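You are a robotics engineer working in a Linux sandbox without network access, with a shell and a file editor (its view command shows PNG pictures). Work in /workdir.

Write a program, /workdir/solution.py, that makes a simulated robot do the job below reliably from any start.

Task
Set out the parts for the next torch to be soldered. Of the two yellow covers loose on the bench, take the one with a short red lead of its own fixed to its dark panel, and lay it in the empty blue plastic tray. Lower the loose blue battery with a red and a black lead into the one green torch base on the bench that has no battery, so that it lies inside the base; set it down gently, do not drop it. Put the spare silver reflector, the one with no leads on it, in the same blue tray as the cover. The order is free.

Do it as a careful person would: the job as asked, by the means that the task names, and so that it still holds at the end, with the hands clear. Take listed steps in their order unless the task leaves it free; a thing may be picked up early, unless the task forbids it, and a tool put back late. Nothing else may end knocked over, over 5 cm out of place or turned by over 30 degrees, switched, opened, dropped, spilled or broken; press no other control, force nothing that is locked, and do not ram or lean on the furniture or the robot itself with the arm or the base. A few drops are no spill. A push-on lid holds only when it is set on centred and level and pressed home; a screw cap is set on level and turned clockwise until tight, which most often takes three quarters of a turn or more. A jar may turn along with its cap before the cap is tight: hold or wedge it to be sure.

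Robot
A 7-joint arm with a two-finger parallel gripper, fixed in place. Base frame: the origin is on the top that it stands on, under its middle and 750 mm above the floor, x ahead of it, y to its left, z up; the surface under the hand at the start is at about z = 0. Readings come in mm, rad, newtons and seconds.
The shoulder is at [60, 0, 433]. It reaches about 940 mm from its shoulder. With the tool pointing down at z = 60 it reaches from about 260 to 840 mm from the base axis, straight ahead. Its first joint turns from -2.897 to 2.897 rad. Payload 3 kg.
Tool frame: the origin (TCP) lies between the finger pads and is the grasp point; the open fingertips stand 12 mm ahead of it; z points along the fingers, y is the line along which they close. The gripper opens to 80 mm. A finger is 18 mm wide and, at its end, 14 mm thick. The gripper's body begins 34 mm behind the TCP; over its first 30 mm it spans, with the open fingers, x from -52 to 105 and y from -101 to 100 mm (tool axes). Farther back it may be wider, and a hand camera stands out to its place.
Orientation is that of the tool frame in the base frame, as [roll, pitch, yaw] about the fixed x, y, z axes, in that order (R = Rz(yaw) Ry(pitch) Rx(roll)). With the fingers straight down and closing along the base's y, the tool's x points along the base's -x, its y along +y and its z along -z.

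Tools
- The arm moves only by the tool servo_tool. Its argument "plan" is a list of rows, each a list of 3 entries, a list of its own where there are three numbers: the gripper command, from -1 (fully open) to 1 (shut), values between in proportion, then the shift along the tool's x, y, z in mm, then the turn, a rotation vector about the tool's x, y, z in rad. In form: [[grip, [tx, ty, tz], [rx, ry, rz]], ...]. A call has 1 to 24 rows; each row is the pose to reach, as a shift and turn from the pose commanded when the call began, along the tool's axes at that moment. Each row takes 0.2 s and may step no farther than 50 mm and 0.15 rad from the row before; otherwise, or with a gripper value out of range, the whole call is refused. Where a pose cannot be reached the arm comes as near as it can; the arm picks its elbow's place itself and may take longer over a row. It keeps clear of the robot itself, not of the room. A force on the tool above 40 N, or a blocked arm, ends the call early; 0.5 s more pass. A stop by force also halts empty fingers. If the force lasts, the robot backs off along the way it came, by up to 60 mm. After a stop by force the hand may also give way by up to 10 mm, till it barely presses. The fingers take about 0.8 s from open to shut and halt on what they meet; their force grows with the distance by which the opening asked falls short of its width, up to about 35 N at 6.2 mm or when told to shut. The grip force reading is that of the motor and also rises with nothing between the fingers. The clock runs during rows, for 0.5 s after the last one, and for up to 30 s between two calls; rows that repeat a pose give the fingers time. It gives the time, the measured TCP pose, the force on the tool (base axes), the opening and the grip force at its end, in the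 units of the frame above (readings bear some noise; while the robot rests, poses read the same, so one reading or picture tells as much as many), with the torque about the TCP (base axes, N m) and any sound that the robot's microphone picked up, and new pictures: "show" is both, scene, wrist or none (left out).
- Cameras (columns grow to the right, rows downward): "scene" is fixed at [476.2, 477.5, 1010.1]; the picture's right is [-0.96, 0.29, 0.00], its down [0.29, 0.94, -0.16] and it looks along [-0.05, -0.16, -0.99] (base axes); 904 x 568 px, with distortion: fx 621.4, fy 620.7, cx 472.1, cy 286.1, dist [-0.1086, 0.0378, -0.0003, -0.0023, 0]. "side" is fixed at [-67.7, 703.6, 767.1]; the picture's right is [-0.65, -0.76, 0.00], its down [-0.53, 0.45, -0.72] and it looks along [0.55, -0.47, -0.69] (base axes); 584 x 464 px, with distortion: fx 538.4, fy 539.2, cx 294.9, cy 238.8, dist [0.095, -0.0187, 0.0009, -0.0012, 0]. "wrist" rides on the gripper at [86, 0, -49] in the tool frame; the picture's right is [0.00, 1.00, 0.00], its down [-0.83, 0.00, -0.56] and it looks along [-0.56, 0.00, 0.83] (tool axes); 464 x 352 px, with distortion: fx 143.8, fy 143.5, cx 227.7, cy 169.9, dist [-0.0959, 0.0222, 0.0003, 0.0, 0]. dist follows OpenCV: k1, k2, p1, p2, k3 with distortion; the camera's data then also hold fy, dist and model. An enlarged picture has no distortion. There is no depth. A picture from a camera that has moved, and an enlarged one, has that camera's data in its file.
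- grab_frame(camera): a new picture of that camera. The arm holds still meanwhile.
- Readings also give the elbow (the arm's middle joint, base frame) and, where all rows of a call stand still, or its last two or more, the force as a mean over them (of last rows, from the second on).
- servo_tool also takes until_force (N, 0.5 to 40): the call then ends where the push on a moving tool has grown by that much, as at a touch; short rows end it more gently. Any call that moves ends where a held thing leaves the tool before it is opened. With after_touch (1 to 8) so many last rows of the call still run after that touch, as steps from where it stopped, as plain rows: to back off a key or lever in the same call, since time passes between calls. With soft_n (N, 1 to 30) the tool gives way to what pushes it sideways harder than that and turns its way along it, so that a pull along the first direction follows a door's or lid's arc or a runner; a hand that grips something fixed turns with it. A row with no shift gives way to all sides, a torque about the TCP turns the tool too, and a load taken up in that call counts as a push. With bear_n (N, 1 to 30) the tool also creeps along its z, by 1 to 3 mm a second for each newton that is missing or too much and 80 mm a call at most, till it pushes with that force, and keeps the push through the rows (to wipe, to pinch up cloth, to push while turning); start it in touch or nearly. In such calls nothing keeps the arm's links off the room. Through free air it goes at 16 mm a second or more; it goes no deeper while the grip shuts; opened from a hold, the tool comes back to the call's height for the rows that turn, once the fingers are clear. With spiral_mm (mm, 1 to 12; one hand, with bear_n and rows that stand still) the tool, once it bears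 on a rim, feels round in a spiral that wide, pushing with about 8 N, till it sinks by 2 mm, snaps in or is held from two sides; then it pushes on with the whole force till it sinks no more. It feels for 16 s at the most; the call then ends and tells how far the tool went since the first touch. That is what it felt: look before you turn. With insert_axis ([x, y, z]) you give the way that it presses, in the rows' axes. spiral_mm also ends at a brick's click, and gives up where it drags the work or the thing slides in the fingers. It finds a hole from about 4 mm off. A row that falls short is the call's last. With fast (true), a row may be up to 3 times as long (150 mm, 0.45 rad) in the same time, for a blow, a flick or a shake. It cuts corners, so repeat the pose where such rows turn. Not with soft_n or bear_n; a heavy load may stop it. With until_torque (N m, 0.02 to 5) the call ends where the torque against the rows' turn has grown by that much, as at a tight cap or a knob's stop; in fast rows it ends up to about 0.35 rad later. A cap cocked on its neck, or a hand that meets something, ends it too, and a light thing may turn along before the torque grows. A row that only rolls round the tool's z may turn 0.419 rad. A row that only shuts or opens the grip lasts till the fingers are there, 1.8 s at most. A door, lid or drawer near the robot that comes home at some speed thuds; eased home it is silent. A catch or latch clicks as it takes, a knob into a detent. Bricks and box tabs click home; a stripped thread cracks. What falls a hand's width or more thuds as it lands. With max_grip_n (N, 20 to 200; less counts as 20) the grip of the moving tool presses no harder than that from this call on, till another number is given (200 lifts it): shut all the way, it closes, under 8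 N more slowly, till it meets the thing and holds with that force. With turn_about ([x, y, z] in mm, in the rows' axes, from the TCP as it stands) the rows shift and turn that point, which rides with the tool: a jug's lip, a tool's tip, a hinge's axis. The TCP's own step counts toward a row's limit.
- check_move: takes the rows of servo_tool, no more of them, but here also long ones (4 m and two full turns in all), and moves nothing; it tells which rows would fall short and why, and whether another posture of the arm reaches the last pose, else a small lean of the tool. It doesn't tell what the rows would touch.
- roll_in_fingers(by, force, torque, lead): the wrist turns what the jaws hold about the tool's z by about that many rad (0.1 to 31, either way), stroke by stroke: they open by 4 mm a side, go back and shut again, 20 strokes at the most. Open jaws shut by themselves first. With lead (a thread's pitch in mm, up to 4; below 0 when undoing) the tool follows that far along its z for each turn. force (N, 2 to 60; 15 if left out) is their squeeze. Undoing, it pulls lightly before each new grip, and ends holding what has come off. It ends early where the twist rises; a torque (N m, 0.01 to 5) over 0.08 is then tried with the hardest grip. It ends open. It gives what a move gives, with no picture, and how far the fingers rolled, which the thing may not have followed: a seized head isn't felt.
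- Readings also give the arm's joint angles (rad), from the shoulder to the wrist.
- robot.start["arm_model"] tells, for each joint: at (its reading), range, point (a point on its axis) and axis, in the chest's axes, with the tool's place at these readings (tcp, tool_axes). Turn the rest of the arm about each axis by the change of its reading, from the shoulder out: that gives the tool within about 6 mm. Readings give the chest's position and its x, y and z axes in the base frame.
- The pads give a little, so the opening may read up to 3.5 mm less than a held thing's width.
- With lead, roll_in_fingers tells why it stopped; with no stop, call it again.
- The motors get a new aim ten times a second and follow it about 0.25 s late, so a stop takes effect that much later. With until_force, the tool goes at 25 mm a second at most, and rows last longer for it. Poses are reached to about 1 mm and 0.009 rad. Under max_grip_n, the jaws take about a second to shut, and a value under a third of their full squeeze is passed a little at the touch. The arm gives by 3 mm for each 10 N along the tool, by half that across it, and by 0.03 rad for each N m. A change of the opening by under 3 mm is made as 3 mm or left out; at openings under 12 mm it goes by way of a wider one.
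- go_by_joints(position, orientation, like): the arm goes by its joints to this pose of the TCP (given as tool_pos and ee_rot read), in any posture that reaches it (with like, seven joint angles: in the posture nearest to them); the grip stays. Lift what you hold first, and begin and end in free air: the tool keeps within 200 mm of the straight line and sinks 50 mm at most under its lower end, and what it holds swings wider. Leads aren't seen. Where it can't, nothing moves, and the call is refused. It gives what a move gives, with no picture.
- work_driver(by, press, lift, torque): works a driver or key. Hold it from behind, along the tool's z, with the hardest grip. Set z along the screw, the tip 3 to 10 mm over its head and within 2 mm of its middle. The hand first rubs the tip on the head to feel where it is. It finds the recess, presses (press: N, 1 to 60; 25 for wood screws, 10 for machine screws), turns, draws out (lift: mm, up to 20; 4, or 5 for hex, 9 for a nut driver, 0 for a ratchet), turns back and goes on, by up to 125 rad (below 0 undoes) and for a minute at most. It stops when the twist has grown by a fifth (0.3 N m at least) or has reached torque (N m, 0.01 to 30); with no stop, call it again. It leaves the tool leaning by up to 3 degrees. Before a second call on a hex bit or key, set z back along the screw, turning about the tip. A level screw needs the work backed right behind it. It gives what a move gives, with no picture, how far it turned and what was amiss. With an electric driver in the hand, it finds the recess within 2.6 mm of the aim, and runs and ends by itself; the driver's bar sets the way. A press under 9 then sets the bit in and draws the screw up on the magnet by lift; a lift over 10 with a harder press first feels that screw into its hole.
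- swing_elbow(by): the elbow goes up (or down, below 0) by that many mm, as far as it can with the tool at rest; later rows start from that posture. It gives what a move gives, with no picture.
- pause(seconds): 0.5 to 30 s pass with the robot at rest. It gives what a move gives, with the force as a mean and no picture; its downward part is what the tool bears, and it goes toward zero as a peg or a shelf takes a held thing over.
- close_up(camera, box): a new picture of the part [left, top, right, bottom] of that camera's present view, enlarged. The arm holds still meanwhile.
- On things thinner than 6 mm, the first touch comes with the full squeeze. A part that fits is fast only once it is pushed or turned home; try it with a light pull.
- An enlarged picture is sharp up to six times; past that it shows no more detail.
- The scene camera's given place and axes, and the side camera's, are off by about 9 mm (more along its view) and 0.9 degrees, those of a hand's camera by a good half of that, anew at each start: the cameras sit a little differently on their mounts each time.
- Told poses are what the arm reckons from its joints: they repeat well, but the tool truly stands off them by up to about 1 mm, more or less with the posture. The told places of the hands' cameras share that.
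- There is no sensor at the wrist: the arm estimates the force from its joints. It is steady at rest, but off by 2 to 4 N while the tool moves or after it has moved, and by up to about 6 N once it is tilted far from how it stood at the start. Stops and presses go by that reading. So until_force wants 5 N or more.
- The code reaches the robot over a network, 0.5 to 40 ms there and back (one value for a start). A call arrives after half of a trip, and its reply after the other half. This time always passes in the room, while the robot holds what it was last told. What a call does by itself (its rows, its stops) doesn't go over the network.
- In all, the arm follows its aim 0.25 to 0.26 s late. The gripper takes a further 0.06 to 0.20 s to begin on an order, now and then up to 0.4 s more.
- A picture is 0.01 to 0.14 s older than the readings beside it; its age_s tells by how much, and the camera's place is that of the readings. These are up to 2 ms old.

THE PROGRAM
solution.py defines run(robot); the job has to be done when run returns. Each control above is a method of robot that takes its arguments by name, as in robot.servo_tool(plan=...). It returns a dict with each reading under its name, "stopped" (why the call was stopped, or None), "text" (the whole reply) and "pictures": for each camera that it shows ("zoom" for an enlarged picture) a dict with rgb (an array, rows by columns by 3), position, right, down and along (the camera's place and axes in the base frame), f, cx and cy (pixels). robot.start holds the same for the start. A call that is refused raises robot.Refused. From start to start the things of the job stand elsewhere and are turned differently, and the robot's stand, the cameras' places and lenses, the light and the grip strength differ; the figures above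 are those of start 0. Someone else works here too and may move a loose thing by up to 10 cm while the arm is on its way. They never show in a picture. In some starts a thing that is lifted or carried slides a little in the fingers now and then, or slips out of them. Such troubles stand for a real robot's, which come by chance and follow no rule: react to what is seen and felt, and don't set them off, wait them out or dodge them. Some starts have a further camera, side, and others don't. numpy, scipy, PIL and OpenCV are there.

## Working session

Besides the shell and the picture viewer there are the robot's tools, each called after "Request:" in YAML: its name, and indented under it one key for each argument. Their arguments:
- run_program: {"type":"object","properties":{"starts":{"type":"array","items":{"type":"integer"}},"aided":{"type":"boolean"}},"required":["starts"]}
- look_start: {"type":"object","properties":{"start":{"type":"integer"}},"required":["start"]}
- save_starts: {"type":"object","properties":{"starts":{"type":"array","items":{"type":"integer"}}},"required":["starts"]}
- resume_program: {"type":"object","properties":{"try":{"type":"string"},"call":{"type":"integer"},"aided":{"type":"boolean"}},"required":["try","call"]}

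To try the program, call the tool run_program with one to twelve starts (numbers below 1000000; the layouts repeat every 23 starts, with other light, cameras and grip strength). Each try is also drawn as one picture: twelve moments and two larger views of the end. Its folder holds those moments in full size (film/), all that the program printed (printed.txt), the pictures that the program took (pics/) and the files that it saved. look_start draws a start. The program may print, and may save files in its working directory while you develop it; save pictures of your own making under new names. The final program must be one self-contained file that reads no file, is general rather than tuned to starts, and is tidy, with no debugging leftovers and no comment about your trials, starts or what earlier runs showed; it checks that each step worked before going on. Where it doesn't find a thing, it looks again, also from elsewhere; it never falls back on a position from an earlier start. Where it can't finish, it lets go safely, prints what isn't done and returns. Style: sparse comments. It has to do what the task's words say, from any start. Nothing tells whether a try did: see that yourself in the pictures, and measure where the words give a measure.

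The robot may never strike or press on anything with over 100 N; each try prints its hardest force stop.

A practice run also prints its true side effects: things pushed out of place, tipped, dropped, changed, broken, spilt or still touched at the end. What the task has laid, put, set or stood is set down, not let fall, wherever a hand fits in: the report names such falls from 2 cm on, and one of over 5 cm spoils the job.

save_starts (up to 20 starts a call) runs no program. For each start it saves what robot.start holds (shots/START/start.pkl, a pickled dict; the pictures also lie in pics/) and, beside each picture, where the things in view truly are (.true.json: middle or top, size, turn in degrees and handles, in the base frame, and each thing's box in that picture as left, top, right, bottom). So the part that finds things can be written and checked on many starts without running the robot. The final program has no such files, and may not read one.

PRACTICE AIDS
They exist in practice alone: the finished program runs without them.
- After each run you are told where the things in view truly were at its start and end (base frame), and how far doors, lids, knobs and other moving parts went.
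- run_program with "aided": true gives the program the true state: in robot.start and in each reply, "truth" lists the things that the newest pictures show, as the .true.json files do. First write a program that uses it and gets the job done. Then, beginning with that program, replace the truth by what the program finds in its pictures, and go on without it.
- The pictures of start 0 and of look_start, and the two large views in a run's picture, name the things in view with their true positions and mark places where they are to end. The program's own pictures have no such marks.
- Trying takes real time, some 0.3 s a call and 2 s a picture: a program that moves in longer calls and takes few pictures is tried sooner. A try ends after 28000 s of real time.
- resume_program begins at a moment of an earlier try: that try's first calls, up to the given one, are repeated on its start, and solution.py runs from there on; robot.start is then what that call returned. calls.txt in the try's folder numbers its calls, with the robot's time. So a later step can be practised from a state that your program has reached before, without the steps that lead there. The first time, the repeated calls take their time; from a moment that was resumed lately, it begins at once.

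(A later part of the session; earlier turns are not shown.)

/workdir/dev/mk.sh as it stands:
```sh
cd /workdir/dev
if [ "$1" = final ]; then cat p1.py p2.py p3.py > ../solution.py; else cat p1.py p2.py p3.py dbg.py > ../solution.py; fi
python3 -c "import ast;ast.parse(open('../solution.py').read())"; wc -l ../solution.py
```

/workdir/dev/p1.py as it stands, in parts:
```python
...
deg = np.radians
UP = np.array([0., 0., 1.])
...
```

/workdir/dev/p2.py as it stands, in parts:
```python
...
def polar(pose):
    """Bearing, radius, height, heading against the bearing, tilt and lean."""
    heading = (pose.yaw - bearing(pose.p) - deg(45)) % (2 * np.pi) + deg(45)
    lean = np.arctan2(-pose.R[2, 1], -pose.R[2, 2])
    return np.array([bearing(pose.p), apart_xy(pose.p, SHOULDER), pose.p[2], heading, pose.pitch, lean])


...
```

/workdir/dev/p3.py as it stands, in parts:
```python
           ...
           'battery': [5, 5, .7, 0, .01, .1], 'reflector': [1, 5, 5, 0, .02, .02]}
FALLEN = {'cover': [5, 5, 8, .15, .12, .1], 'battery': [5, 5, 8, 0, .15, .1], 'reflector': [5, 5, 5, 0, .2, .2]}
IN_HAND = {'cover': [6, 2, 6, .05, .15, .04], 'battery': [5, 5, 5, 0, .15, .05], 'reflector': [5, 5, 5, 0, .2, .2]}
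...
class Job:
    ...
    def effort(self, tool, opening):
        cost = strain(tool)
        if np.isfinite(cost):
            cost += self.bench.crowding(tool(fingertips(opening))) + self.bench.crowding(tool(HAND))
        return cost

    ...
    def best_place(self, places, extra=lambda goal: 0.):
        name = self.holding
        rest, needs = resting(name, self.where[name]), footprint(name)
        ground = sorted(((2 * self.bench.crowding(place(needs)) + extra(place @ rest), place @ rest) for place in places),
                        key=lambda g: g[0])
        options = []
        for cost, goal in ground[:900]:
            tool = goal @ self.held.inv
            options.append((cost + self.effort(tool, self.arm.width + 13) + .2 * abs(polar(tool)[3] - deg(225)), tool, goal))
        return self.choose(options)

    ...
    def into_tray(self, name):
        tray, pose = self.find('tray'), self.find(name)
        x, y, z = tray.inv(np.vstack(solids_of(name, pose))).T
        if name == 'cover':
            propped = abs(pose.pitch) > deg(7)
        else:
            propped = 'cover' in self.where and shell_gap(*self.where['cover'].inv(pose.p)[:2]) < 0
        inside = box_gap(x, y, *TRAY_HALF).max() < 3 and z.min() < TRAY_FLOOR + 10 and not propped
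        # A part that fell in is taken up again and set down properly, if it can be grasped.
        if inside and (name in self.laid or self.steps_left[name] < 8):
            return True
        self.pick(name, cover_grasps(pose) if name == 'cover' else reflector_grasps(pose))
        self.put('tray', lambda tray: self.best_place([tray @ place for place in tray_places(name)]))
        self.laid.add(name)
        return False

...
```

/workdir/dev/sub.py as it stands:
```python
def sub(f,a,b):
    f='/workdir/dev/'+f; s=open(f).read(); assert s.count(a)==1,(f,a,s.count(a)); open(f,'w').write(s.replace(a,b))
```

Request:
run_program:
  starts: [71,72,78]
  aided: true

```text
start 71: the program ran to its end; ended at 388 s after 348 calls; force stops 0; side effects: none; picture: runs/030_start71/film.png
truly, at the start (base frame, mm): cover with a red lead middle [704.0, 537.0, 10.0], turned -5.0 degrees; finished goods tray middle [267.0, 449.0, 15.0], turned -169.0 degrees; wired battery middle [781.0, 480.0, 9.0], turned 19.0 degrees; empty torch base middle [598.0, 376.0, 11.0], turned 94.0 degrees; spare reflector middle [516.0, 380.0, 14.0], turned -149.0 degrees; conveyor switch middle [56.0, 572.0, 69.0], turned to -24.0 degrees (shut -24.0, open 24.0); grey station feeder switch middle [-206.0, 460.0, 150.0], turned to 24.0 degrees (shut -24.0, open 24.0); grey soldering station plug middle [-70.0, 483.0, 14.0], turned 0.0 degrees; grey station solder reel middle [-210.0, 541.0, 127.0], turned 0.0 degrees; grey soldering station cord middle [-120.0, 493.0, 8.0]; grey soldering station middle [-190.0, 462.0, 81.0], turned 90.0 degrees; grey station switch middle [-224.0, 387.0, 119.0], turned to -24.0 degrees (shut -24.0, open 24.0); grey station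 temperature dial middle [-190.0, 364.0, 48.0], turned to 162.0 degrees (shut 0.0, open 270.0); reflector middle [337.0, 578.0, 17.0], turned to -0.1 degrees (shut 0.0, open 360.0); reflector middle [127.0, 798.0, 8.0], turned to 0.4 degrees (shut 0.0, open 360.0); green torch base middle [-1.0, 810.0, 9.0], turned 0.0 degrees
truly, at the end (base frame, mm): cover with a red lead middle [384.0, 495.0, 25.0], turned -53.0 degrees; finished goods tray middle [266.0, 449.0, 15.0], turned -169.0 degrees; wired battery middle [603.0, 340.0, 14.0], turned 94.0 degrees; empty torch base middle [597.0, 373.0, 11.0], turned 94.0 degrees; spare reflector middle [280.0, 378.0, 17.0], turned -166.0 degrees; conveyor switch middle [56.0, 572.0, 69.0], turned to -24.0 degrees (shut -24.0, open 24.0); reflector middle [376.0, 531.0, 20.0], turned to -9.2 degrees (shut 0.0, open 360.0); reflector middle [339.0, 578.0, 18.0], turned to -3.0 degrees (shut 0.0, open 360.0); reflector lead middle [420.0, 511.0, 23.0], turned to 1.1 degrees (shut 0.0, open 360.0); reflector lead middle [406.0, 560.0, 23.0], turned to 0.2 degrees (shut 0.0, open 360.0); reflector lead middle [442.0, 518.0, 24.0], turned to 1.9 degrees (shut 0.0, open 360.0); reflector lead middle [428.0, 571.0, 22.0], turned to -0.9 degrees (shut 0.0, open 360.0); red lead middle [470.0, 525.0, 33.0], turned to -0.1 degrees (shut 0.0, open 360.0); reflector lead middle [467.0, 528.0, 22.0], turned to -2.6 degrees (shut 0.0, open 360.0); reflector middle [305.0, 681.0, 15.0], turned to 0.0 degrees (shut 0.0, open 360.0); torch button middle [457.0, 565.0, 17.0], slid to -0.0 (shut 0.0, open 2.0)
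truly, parts that move: conveyor switch turns from -24 (shut) to 24 (open) degrees: -24 at the start, -24 to -24 on the way, -24 at the end; grey station feeder switch turns from -24 (shut) to 24 (open) degrees: 24 at the start, 24 to 24 on the way, 24 at the end; grey station switch turns from -24 (shut) to 24 (open) degrees: -24 at the start, -24 to -24 on the way, -24 at the end; grey station temperature dial turns from 0 (shut) to 270 (open) degrees: 162 at the start, 162 to 162 on the way, 162 at the end; reflector turns from 0 (shut) to 360 (open) degrees: -0.1 at the start, -0.3 to -0.1 on the way, -0.2 at the end; reflector turns from 0 (shut) to 360 (open) degrees: 0.4 at the start, 0.4 to 0.4 on the way, 0.4 at the end; reflector turns from 0 (shut) to 360 (open) degrees: -0 at the start, -0 to -0 on the way, -0 at the end; reflector turns from 0 (shut) to 360 (open) degrees: 0 at the start, 0 to 0 on the way, 0 at the end
[29] a move was stopped: INJECTED slip
[29] the cover slipped out
[88] the cover was not found
[101] the fingers met something at the cover
[166] the cover was not found
[179] the fingers met something at the cover
[194] the fingers met something at the cover
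[215] a move was stopped: INJECTED slip
[215] the reflector slipped out
[274] a move was stopped: INJECTED slip
[274] the battery slipped out
[293] a move was stopped: INJECTED slip
[293] the battery slipped out
[348] Not done: cover

start 72: the program ran to its end; ended at 332 s after 314 calls; force stops 0; side effects: none; picture: runs/030_start72/film.png
truly, at the start (base frame, mm): cover with a red lead middle [654.0, 487.0, 10.0], turned -5.0 degrees; finished goods tray middle [188.0, 314.0, 15.0], turned -103.0 degrees; wired battery middle [731.0, 430.0, 9.0], turned 19.0 degrees; empty torch base middle [520.0, 294.0, 11.0], turned 124.0 degrees; spare reflector middle [393.0, 320.0, 14.0], turned -160.0 degrees; conveyor switch middle [6.0, 522.0, 69.0], turned to -24.0 degrees (shut -24.0, open 24.0); grey soldering station plug middle [-120.0, 433.0, 14.0], turned 0.0 degrees; reflector middle [287.0, 528.0, 17.0], turned to -0.1 degrees (shut 0.0, open 360.0); reflector middle [255.0, 631.0, 15.0], turned to 0.0 degrees (shut 0.0, open 360.0); grey station solder reel middle [-260.0, 491.0, 127.0], turned 0.0 degrees; reflector lead middle [313.0, 525.0, 19.0], turned to 0.0 degrees (shut 0.0, open 360.0); reflector lead middle [277.0, 641.0, 17.0], turned to 0.0 degrees (shut 0.0, open 360.0); reflector middle [77.0, 748.0, 8.0], turned to 0.4 degrees (shut 0.0, open 360.0); reflector lead middle [332.0, 511.0, 23.0], turned to 0.0 degrees (shut 0.0, open 360.0); reflector lead middle [300.0, 638.0, 21.0], turned to 0.0 degrees (shut 0.0, open 360.0); reflector middle [323.0, 480.0, 17.0], turned to -0.0 degrees (shut 0.0, open 360.0)
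truly, at the end (base frame, mm): cover with a red lead middle [194.0, 332.0, 12.0], turned -13.0 degrees; finished goods tray middle [188.0, 314.0, 15.0], turned -103.0 degrees; wired battery middle [542.0, 270.0, 14.0], turned 127.0 degrees; empty torch base middle [519.0, 294.0, 11.0], turned 127.0 degrees; spare reflector middle [175.0, 285.0, 17.0], turned -163.0 degrees; red lead middle [211.0, 320.0, 16.0], turned to -3.1 degrees (shut 0.0, open 360.0); red lead middle [199.0, 325.0, 14.0], turned to -1.5 degrees (shut 0.0, open 360.0); red lead middle [187.0, 332.0, 12.0], turned to -0.6 degrees (shut 0.0, open 360.0); reflector middle [323.0, 480.0, 17.0], turned to -4.1 degrees (shut 0.0, open 360.0); reflector lead middle [349.0, 476.0, 19.0], turned to 3.6 degrees (shut 0.0, open 360.0); reflector middle [287.0, 528.0, 17.0], turned to -0.3 degrees (shut 0.0, open 360.0); reflector lead middle [370.0, 460.0, 22.0], turned to 2.6 degrees (shut 0.0, open 360.0); reflector lead middle [332.0, 511.0, 23.0], turned to 0.1 degrees (shut 0.0, open 360.0); reflector lead middle [313.0, 525.0, 19.0], turned to 0.1 degrees (shut 0.0, open 360.0); reflector lead middle [356.0, 510.0, 23.0], turned to 0.1 degrees (shut 0.0, open 360.0); reflector lead middle [392.0, 468.0, 24.0], turned to -0.9 degrees (shut 0.0, open 360.0)
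truly, parts that move: conveyor switch turns from -24 (shut) to 24 (open) degrees: -24 at the start, -24 to -24 on the way, -24 at the end; reflector turns from 0 (shut) to 360 (open) degrees: -0.1 at the start, -0.3 to -0.1 on the way, -0.3 at the end; reflector turns from 0 (shut) to 360 (open) degrees: 0 at the start, 0 to 0 on the way, 0 at the end; reflector lead turns from 0 (shut) to 360 (open) degrees: 0 at the start, 0 to 0.1 on the way, 0.1 at the end; reflector lead turns from 0 (shut) to 360 (open) degrees: 0 at the start, 0 to 0 on the way, 0 at the end; reflector turns from 0 (shut) to 360 (open) degrees: 0.4 at the start, 0.4 to 0.4 on the way, 0.4 at the end; reflector lead turns from 0 (shut) to 360 (open) degrees: 0 at the start, 0 to 0.1 on the way, 0.1 at the end; reflector lead turns from 0 (shut) to 360 (open) degrees: 0 at the start, 0 to 0 on the way, 0 at the end
[28] a move was stopped: INJECTED slip
[28] the cover slipped out
[80] a move was stopped: INJECTED slip
[80] the reflector slipped out
[109] the reflector met something on its way down
[148] the reflector met something on its way down
[214] a move was stopped: INJECTED slip
[214] the battery slipped out
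[234] a move was stopped: INJECTED slip
[234] the battery slipped out
[314] All three parts are in place.

start 78: the program ran to its end; ended at 269 s after 243 calls; force stops 0; side effects: spare reflector was let fall 4 cm into its place; picture: runs/030_start78/film.png
truly, at the start (base frame, mm): cover with a red lead middle [487.0, -704.0, 10.0], turned -95.0 degrees; finished goods tray middle [232.0, -231.0, 15.0], turned 8.0 degrees; wired battery middle [430.0, -781.0, 9.0], turned -71.0 degrees; empty torch base middle [369.0, -490.0, 11.0], turned 98.0 degrees; spare reflector middle [198.0, -578.0, 14.0], turned -32.0 degrees; reflector middle [480.0, -373.0, 17.0], turned to -0.0 degrees (shut 0.0, open 360.0); reflector middle [528.0, -337.0, 17.0], turned to -0.1 degrees (shut 0.0, open 360.0); reflector lead middle [476.0, -398.0, 20.0], turned to 0.0 degrees (shut 0.0, open 360.0); reflector lead middle [468.0, -442.0, 26.0], turned to -0.0 degrees (shut 0.0, open 360.0); conveyor switch middle [522.0, -56.0, 69.0], turned to -24.0 degrees (shut -24.0, open 24.0); reflector middle [631.0, -305.0, 15.0], turned to 0.0 degrees (shut 0.0, open 360.0); reflector lead middle [641.0, -327.0, 17.0], turned to 0.0 degrees (shut 0.0, open 360.0); reflector middle [607.0, -399.0, 15.0], turned to -0.0 degrees (shut 0.0, open 360.0); reflector lead middle [590.0, -430.0, 19.0], turned to 0.0 degrees (shut 0.0, open 360.0); reflector lug middle [639.0, -382.0, 23.0], slid to -0.0 (shut 0.0, open 2.0); reflector lead middle [656.0, -359.0, 21.0], turned to -0.0 degrees (shut 0.0, open 360.0)
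truly, at the end (base frame, mm): cover with a red lead middle [250.0, -227.0, 12.0], turned 99.0 degrees; finished goods tray middle [232.0, -231.0, 15.0], turned 8.0 degrees; wired battery middle [377.0, -524.0, 14.0], turned 97.0 degrees; empty torch base middle [369.0, -490.0, 11.0], turned 97.0 degrees; spare reflector middle [213.0, -292.0, 17.0], turned -40.0 degrees; red lead middle [253.0, -233.0, 12.0], turned to 0.3 degrees (shut 0.0, open 360.0); reflector middle [480.0, -373.0, 17.0], turned to -0.0 degrees (shut 0.0, open 360.0); reflector lead middle [476.0, -398.0, 20.0], turned to 0.0 degrees (shut 0.0, open 360.0); reflector lead middle [468.0, -442.0, 26.0], turned to -0.0 degrees (shut 0.0, open 360.0); reflector middle [528.0, -337.0, 17.0], turned to -0.1 degrees (shut 0.0, open 360.0); green torch base middle [491.0, -507.0, 11.0], turned 114.0 degrees; green torch base middle [540.0, -463.0, 11.0], turned 110.0 degrees; black lead middle [300.0, -651.0, 9.0], turned to -0.0 degrees (shut 0.0, open 360.0); led strip middle [470.0, -583.0, 1.0], turned -155.0 degrees; reflector lead middle [590.0, -430.0, 19.0], turned to 0.0 degrees (shut 0.0, open 360.0); reflector middle [607.0, -399.0, 15.0], turned to -0.0 degrees (shut 0.0, open 360.0)
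truly, parts that move: reflector turns from 0 (shut) to 360 (open) degrees: -0 at the start, -0 to -0 on the way, -0 at the end; reflector turns from 0 (shut) to 360 (open) degrees: -0.1 at the start, -0.1 to -0.1 on the way, -0.1 at the end; reflector lead turns from 0 (shut) to 360 (open) degrees: 0 at the start, 0 to 0 on the way, 0 at the end; reflector lead turns from 0 (shut) to 360 (open) degrees: -0 at the start, -0 to -0 on the way, -0 at the end; conveyor switch turns from -24 (shut) to 24 (open) degrees: -24 at the start, -24 to -24 on the way, -24 at the end; reflector turns from 0 (shut) to 360 (open) degrees: 0 at the start, 0 to 0 on the way, 0 at the end; reflector lead turns from 0 (shut) to 360 (open) degrees: 0 at the start, 0 to 0 on the way, 0 at the end; reflector turns from 0 (shut) to 360 (open) degrees: -0 at the start, -0 to -0 on the way, -0 at the end
[22] a move was stopped: INJECTED slip
[22] the cover slipped out
[71] a move was stopped: INJECTED slip
[71] the reflector slipped out
[87] the fingers met something at the reflector
[104] the fingers met something at the reflector
[119] the fingers met something at the reflector
[134] the fingers met something at the reflector
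[149] the fingers met something at the reflector
[164] the fingers met something at the reflector
[192] a move was stopped: INJECTED slip
[192] the battery slipped out
[212] a move was stopped: INJECTED slip
[212] the battery slipped out
[243] All three parts are in place.
```

```bash
cd /workdir; grep -v "  fit" runs/030_start72/log.txt | awk '$1>=84 && $1<=175' | grep -v "look_over\|check would\|examine tray" | cut -c1-190 | head -60
```

```text
 88  97.7  examine reflector <323.0 324.7 1.4 y0.0 p-90.0 r0.0> -> <323.4 323.9 1.4 y134.8 p-90.0 r134.8> | <281.0 340.7 71.4 y-104.1 p89.4 r169.0> true [324.0, 323.0, 14.0] -137.00 180
 91  99.8  examine reflector <325.4 323.9 1.4 y0.0 p-90.0 r0.0> -> <324.3 324.2 1.4 y-68.3 p-90.0 r-68.3> | <281.0 340.7 71.4 y-104.1 p89.4 r169.0> true [324.0, 323.0, 14.0] -137.00 180
 91  99.8    options ((1.08 [294.2, -0.0, -0.0] 418.25) (1.16 [309.2, 0.0, -0.0] 418.25))
 92  99.8  choose (72) -> (<-11.4 -0.0 0.0 y-90.0 p75.0 r-90.0> 64 (40 46.50) 0.36)
 95 104.8  confirm reflector -> True | <324.2 323.9 1.4 y-6.0 p-90.0 r-6.0> true [324.0, 323.0, 14.0] -137.00 180
 97 108.1  lower <324.2 323.9 12.8 y-15.0 p0.0 r-180.0> 4 6 -> 0.10 [0.3, -1.3, -2.1] 64.10 [0.7, 0.8, 0.0, 2.4, -1.0, 0.0, -1.2]
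100 111.2  check_hold -> None slide [2.5, 0.1, -5.2] [2.6, -7.7, 0.0] w 44.50 z 52.50
100 111.2    options ((4.36 [174.5, 7.7, -2.6] 307.60) (4.63 [167.1, 7.7, -2.6] 303.68))
103 111.2  choose (840) -> <178.7 280.2 4.4 y-88.7 p-90.0 r0.0>
105 115.3  check_hold -> None slide [3.0, 0.0, -6.3] [0.3, -9.0, -0.2] w 44.50 z 50.30
106 115.3  confirm tray -> True | <187.5 314.8 0.0 y166.4 p0.0 r0.0> true [188.0, 314.0, 15.0] -103.00 0
108 117.6    TEXT out of reach, approached as far as the arm can: row 4 (row 4: the arm would meet the robot's body; short by 6.0 mm and 0.0 rad)
108 117.6   lower <180.0 283.5 19.0 y-103.8 p9.0 r179.7> 4 6 -> 15.72 [0.1, -1.4, -0.7] 44.50 [1.2, 0.6, -0.1, 2.7, -0.2, -0.0, 0.0]
109 118.7 !! the reflector met something on its way down
110 118.7   options ((6.28 [224.5, 9.0, -0.3] 498.73) (6.47 [194.7, 9.0, -0.3] 451.66))
111 118.7 choose (900) -> <391.2 369.2 1.4 y-71.9 p-90.0 r0.0>
113 122.0 check_hold -> None slide [4.5, -0.4, -7.8] [2.6, -8.3, 0.0] w 44.50 z 46.40
116 125.2  lower <390.7 374.2 14.3 y-86.7 p8.3 r177.3> 4 6 -> 0.70 [0.8, -2.0, -1.0] 44.50 [0.8, 0.8, 0.1, 2.1, -0.3, 0.4, -0.5]
117 126.3   stop stopped in row 3: the force on the tool changed by as much as was asked; the commanded pos [391.1, 373.9, 15.0] [0.1, -2.4, -1.4] 44.50
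117 126.3  lower <390.7 374.2 -1.7 y-86.7 p8.3 r177.3> 1 5 -> 16.70 [0.1, -2.4, -1.4] 44.50 [0.8, 0.8, 0.1, 2.1, -0.3, 0.4, -0.5]
120 129.7 set_down <391.2 369.2 1.4 y-71.9 p-90.0 r0.0> -> None
128 137.4  examine reflector <391.6 374.9 1.4 y0.0 p-90.0 r0.0> -> <390.4 375.2 1.4 y-76.1 p-90.0 r-76.1> | <391.6 368.9 12.1 y-102.1 p-90.0 r-30.4> true [390.0, 374.0, 14.0] 151.00 180
128 137.4    options ((0.74 [221.4, -0.0, -0.0] 499.98) (0.78 [236.4, -0.0, -0.0] 499.98))
129 137.4  choose (72) -> (<-11.4 -0.0 0.0 y-90.0 p-0.0 r-90.0> 64 (40 46.50) 0.02)
132 141.0  confirm reflector -> True | <390.3 375.2 1.4 y90.5 p-90.0 r90.5> true [390.0, 374.0, 14.0] 151.00 180
134 144.3  lower <390.3 375.2 12.8 y-90.0 p-0.0 r180.0> 4 6 -> 0.00 [-0.4, -2.2, -1.9] 64.10 [0.7, 0.8, 0.1, 2.2, -0.3, 0.1, -0.5]
137 147.4  check_hold -> None slide [3.8, 0.1, -5.5] [1.7, -8.6, -0.0] w 44.50 z 52.70
137 147.4    options ((5.81 [167.3, 8.6, -1.8] 305.08) (6.57 [182.1, 8.6, -1.8] 305.26))
142 147.4  choose (840) -> <140.5 289.7 4.4 y16.4 p-90.0 r0.0>
144 150.5  check_hold -> None slide [2.7, 0.2, -4.5] [-1.5, -9.8, -0.3] w 44.50 z 50.10
145 150.5  confirm tray -> True | <187.9 314.9 0.0 y166.3 p0.0 r0.0> true [188.0, 314.0, 15.0] -103.00 0
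147 153.3    TEXT out of reach, approached as far as the arm can: row 5 (row 5: the arm would meet the robot's body; short by 4.0 mm and 0.0 rad)
147 153.3   lower <139.5 293.1 20.8 y-74.1 p9.8 r-178.4> 4 6 -> 10.64 [-0.3, -0.9, -2.2] 44.50 [1.6, 0.6, -0.2, 2.7, -0.4, -0.1, -0.1]
148 154.4 !! the reflector met something on its way down
149 154.4   options ((6.66 [209.4, 9.8, 1.6] 499.33) (6.97 [179.6, 9.8, 1.6] 499.82))
150 154.4 choose (900) -> <202.0 475.2 1.4 y13.4 p-90.0 r0.0>
152 157.2 check_hold -> None slide [4.6, 0.1, -5.7] [-2.0, -6.3, -0.4] w 44.50 z 47.90
155 160.3  lower <200.8 480.3 16.6 y-77.1 p6.3 r-177.9> 4 6 -> -0.27 [0.6, -1.1, -1.9] 44.50 [1.3, 0.8, -0.0, 2.2, -0.3, 0.3, -0.3]
156 161.8   stop stopped in row 5: the force on the tool changed by as much as was asked; the commanded pos [200.6, 480.2, 14.6] [1.1, -1.1, 0.4] 44.50
157 162.9   stop stopped in row 3: the force on the tool changed by as much as was asked; the commanded pos [200.6, 480.2, 14.6] [0.5, -1.3, -0.2] 44.50
157 162.9  lower <200.8 480.3 0.6 y-77.1 p6.3 r-177.9> 1 5 -> 14.03 [0.5, -1.3, -0.2] 44.50 [1.3, 0.8, -0.0, 2.2, -0.3, 0.3, -0.3]
160 166.3 set_down <202.0 475.2 1.4 y13.4 p-90.0 r0.0> -> None
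168 172.8  examine reflector <201.8 479.1 1.4 y0.0 p-90.0 r0.0> -> <200.9 479.9 1.4 y-76.3 p-90.0 r-76.3> | <201.8 475.1 9.4 y-110.0 p-90.0 r-123.0> true [201.0, 478.0, 14.0] 164.00 180
168 172.8    options ((1.03 [166.4, 0.0, -0.0] 500.16) (1.11 [151.4, 0.0, -0.0] 500.16))
169 172.8  choose (72) -> (<-11.4 -0.0 0.0 y-90.0 p-30.0 r-90.0> 64 (40 46.50) 0.31)
172 177.4  confirm reflector -> True | <201.2 479.7 1.4 y-7.3 p-90.0 r-7.3> true [201.0, 478.0, 14.0] 164.00 180
174 180.7  lower <201.2 479.7 12.8 y-120.0 p-0.0 r-180.0> 4 6 -> 0.70 [-0.8, -1.2, -2.0] 63.50 [1.3, 0.8, 0.0, 2.2, 0.0, 0.1, 0.2]
```

```bash
cd /workdir; grep -v "  fit" runs/030_start78/log.txt | awk '$1>=72 && $1<=125' | grep -v "look_over\|check would\|examine tray" | cut -c1-190 | head -24; ls runs/030_start78/pics | grep png | sed -n 24,44p | tr '\n' ' '
```

```text
 80  90.8  examine reflector <211.0 -291.5 26.6 y0.0 p90.0 r0.0> -> <212.3 -291.1 30.1 y-33.2 p89.9 r33.2> | <213.0 -293.5 70.9 y3.3 p89.6 r-9.9> true [213.0, -291.0, 17.0] -40.00 0
 80  90.8    options ((28.40 [272.4, -0.0, -0.0] 328.52) (28.64 [242.4, -0.0, -0.0] 328.52))
 81  90.8  choose (72) -> (<-1.5 -0.0 -0.0 y-90.1 p60.0 r90.2> 64 (40 46.50) 0.25)
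 84  95.8  confirm reflector -> True | <212.0 -291.1 26.6 y-11.3 p90.0 r11.3> true [213.0, -291.0, 17.0] -40.00 0
 86  98.5   stop stopped in row 6: the force on the tool changed by as much as was asked; the commanded pos [212.0, -292.3, 41.8] [-0.5, -2.3, 0.2] 64.10
 87  99.5   stop stopped in row 3: the force on the tool changed by as much as was asked; the commanded pos [212.3, -292.2, 41.8] [0.6, -2.1, 1.2] 64.10
 87  99.5  lower <212.0 -291.1 25.1 y-150.0 p-0.1 r-179.9> 4 6 -> 16.70 [0.6, -2.1, 1.2] 64.10 [-1.3, 0.7, -0.1, 2.5, -1.9, -0.1, 0.1]
 87  99.5 !! the fingers met something at the reflector
 97 112.2  examine reflector <212.0 -291.1 26.6 y0.0 p90.0 r0.0> -> <212.4 -291.4 26.6 y-5.8 p90.0 r5.8> | <212.0 -291.1 26.6 y-11.3 p90.0 r11.3> true [213.0, -291.0, 17.0] -40.00 0
 97 112.2    options ((28.56 [227.4, -0.0, -0.0] 328.81) (29.68 [212.4, -0.0, -0.0] 328.81))
 98 112.2  choose (72) -> (<-1.5 -0.0 -0.0 y90.0 p75.0 r-90.0> 64 (40 46.50) 0.01)
101 116.7  confirm reflector -> True | <212.2 -291.4 26.6 y-21.3 p90.0 r21.3> true [213.0, -291.0, 17.0] -40.00 0
103 119.5   stop stopped in row 6: the force on the tool changed by as much as was asked; the commanded pos [211.5, -291.5, 41.8] [0.2, -2.9, 0.9] 64.10
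104 120.4   stop stopped in row 2: the force on the tool changed by as much as was asked; the commanded pos [211.8, -291.6, 41.8] [-0.1, -2.9, 0.8] 64.10
104 120.4  lower <212.2 -291.4 25.1 y165.0 p0.0 r180.0> 4 6 -> 16.70 [-0.1, -2.9, 0.8] 64.10 [-1.1, 0.6, 0.0, 2.8, 0.0, -0.2, -0.8]
104 120.4 !! the fingers met something at the reflector
112 127.2  examine reflector <210.2 -291.4 26.6 y0.0 p90.0 r0.0> -> <212.0 -291.2 26.6 y19.6 p90.0 r-19.6> | <212.2 -291.4 26.6 y-21.3 p90.0 r21.3> true [213.0, -292.0, 17.0] -40.00 0
112 127.2    options ((30.81 [182.4, 0.0, -0.0] 328.47) (30.96 [137.4, 0.0, -0.0] 328.47))
113 127.2  choose (72) -> (<-1.5 0.0 -0.0 y90.0 p30.0 r-90.0> 64 (40 46.50) 0.22)
116 131.3  confirm reflector -> True | <212.1 -291.2 26.6 y-60.7 p90.0 r60.7> true [213.0, -292.0, 17.0] -40.00 0
118 134.0   stop stopped in row 6: the force on the tool changed by as much as was asked; the commanded pos [211.8, -291.2, 42.4] [-1.2, -2.1, 1.8] 64.10
119 134.9   stop stopped in row 2: the force on the tool changed by as much as was asked; the commanded pos [211.5, -291.3, 42.3] [-1.1, -2.8, 2.8] 64.10
119 134.9  lower <212.1 -291.2 25.1 y120.0 p0.0 r180.0> 4 6 -> 17.20 [-1.1, -2.8, 2.8] 64.10 [-1.2, 0.6, 0.1, 2.7, 0.4, -0.2, -0.3]
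119 134.9 !! the fingers met something at the reflector
067_wrist.png 068_zoom.png 073_zoom.png 079_zoom.png 090_wrist.png 091_zoom.png 093_wrist.png 094_zoom.png 099_zoom.png 110_wrist.png 111_zoom.png 113_wrist.png 114_zoom.png 119_zoom.png 127_wrist.png 128_zoom.png 131_wrist.png 132_zoom.png 136_zoom.png 144_wrist.png 145_zoom.png 
```

```bash
cd /workdir/dev; python - <<'E'
from sub import sub
sub('p3.py','''        if inside and (name in self.laid or self.steps_left[name] < 8):
            return True
''','''        if inside and (name in self.laid or len(self.snags) > 1):
            self.laid.add(name)
            return True
''')
sub('p3.py','''            options.append((cost + self.effort(tool, self.arm.width + 13) + .2 * abs(polar(tool)[3] - deg(225)), tool, goal))
''','''            cost += self.effort(tool, self.arm.width + 13) + .2 * abs(polar(tool)[3] - deg(225))
            options.append((cost, tool + (-10) * UP, goal))
''')
sub('p3.py',"FALLEN = {'cover': [5, 5, 8, .15, .12, .1]","FALLEN = {'cover': [5, 5, 10, .3, .12, .1]")
E
sh mk.sh
```

```text
1264 ../solution.py
```

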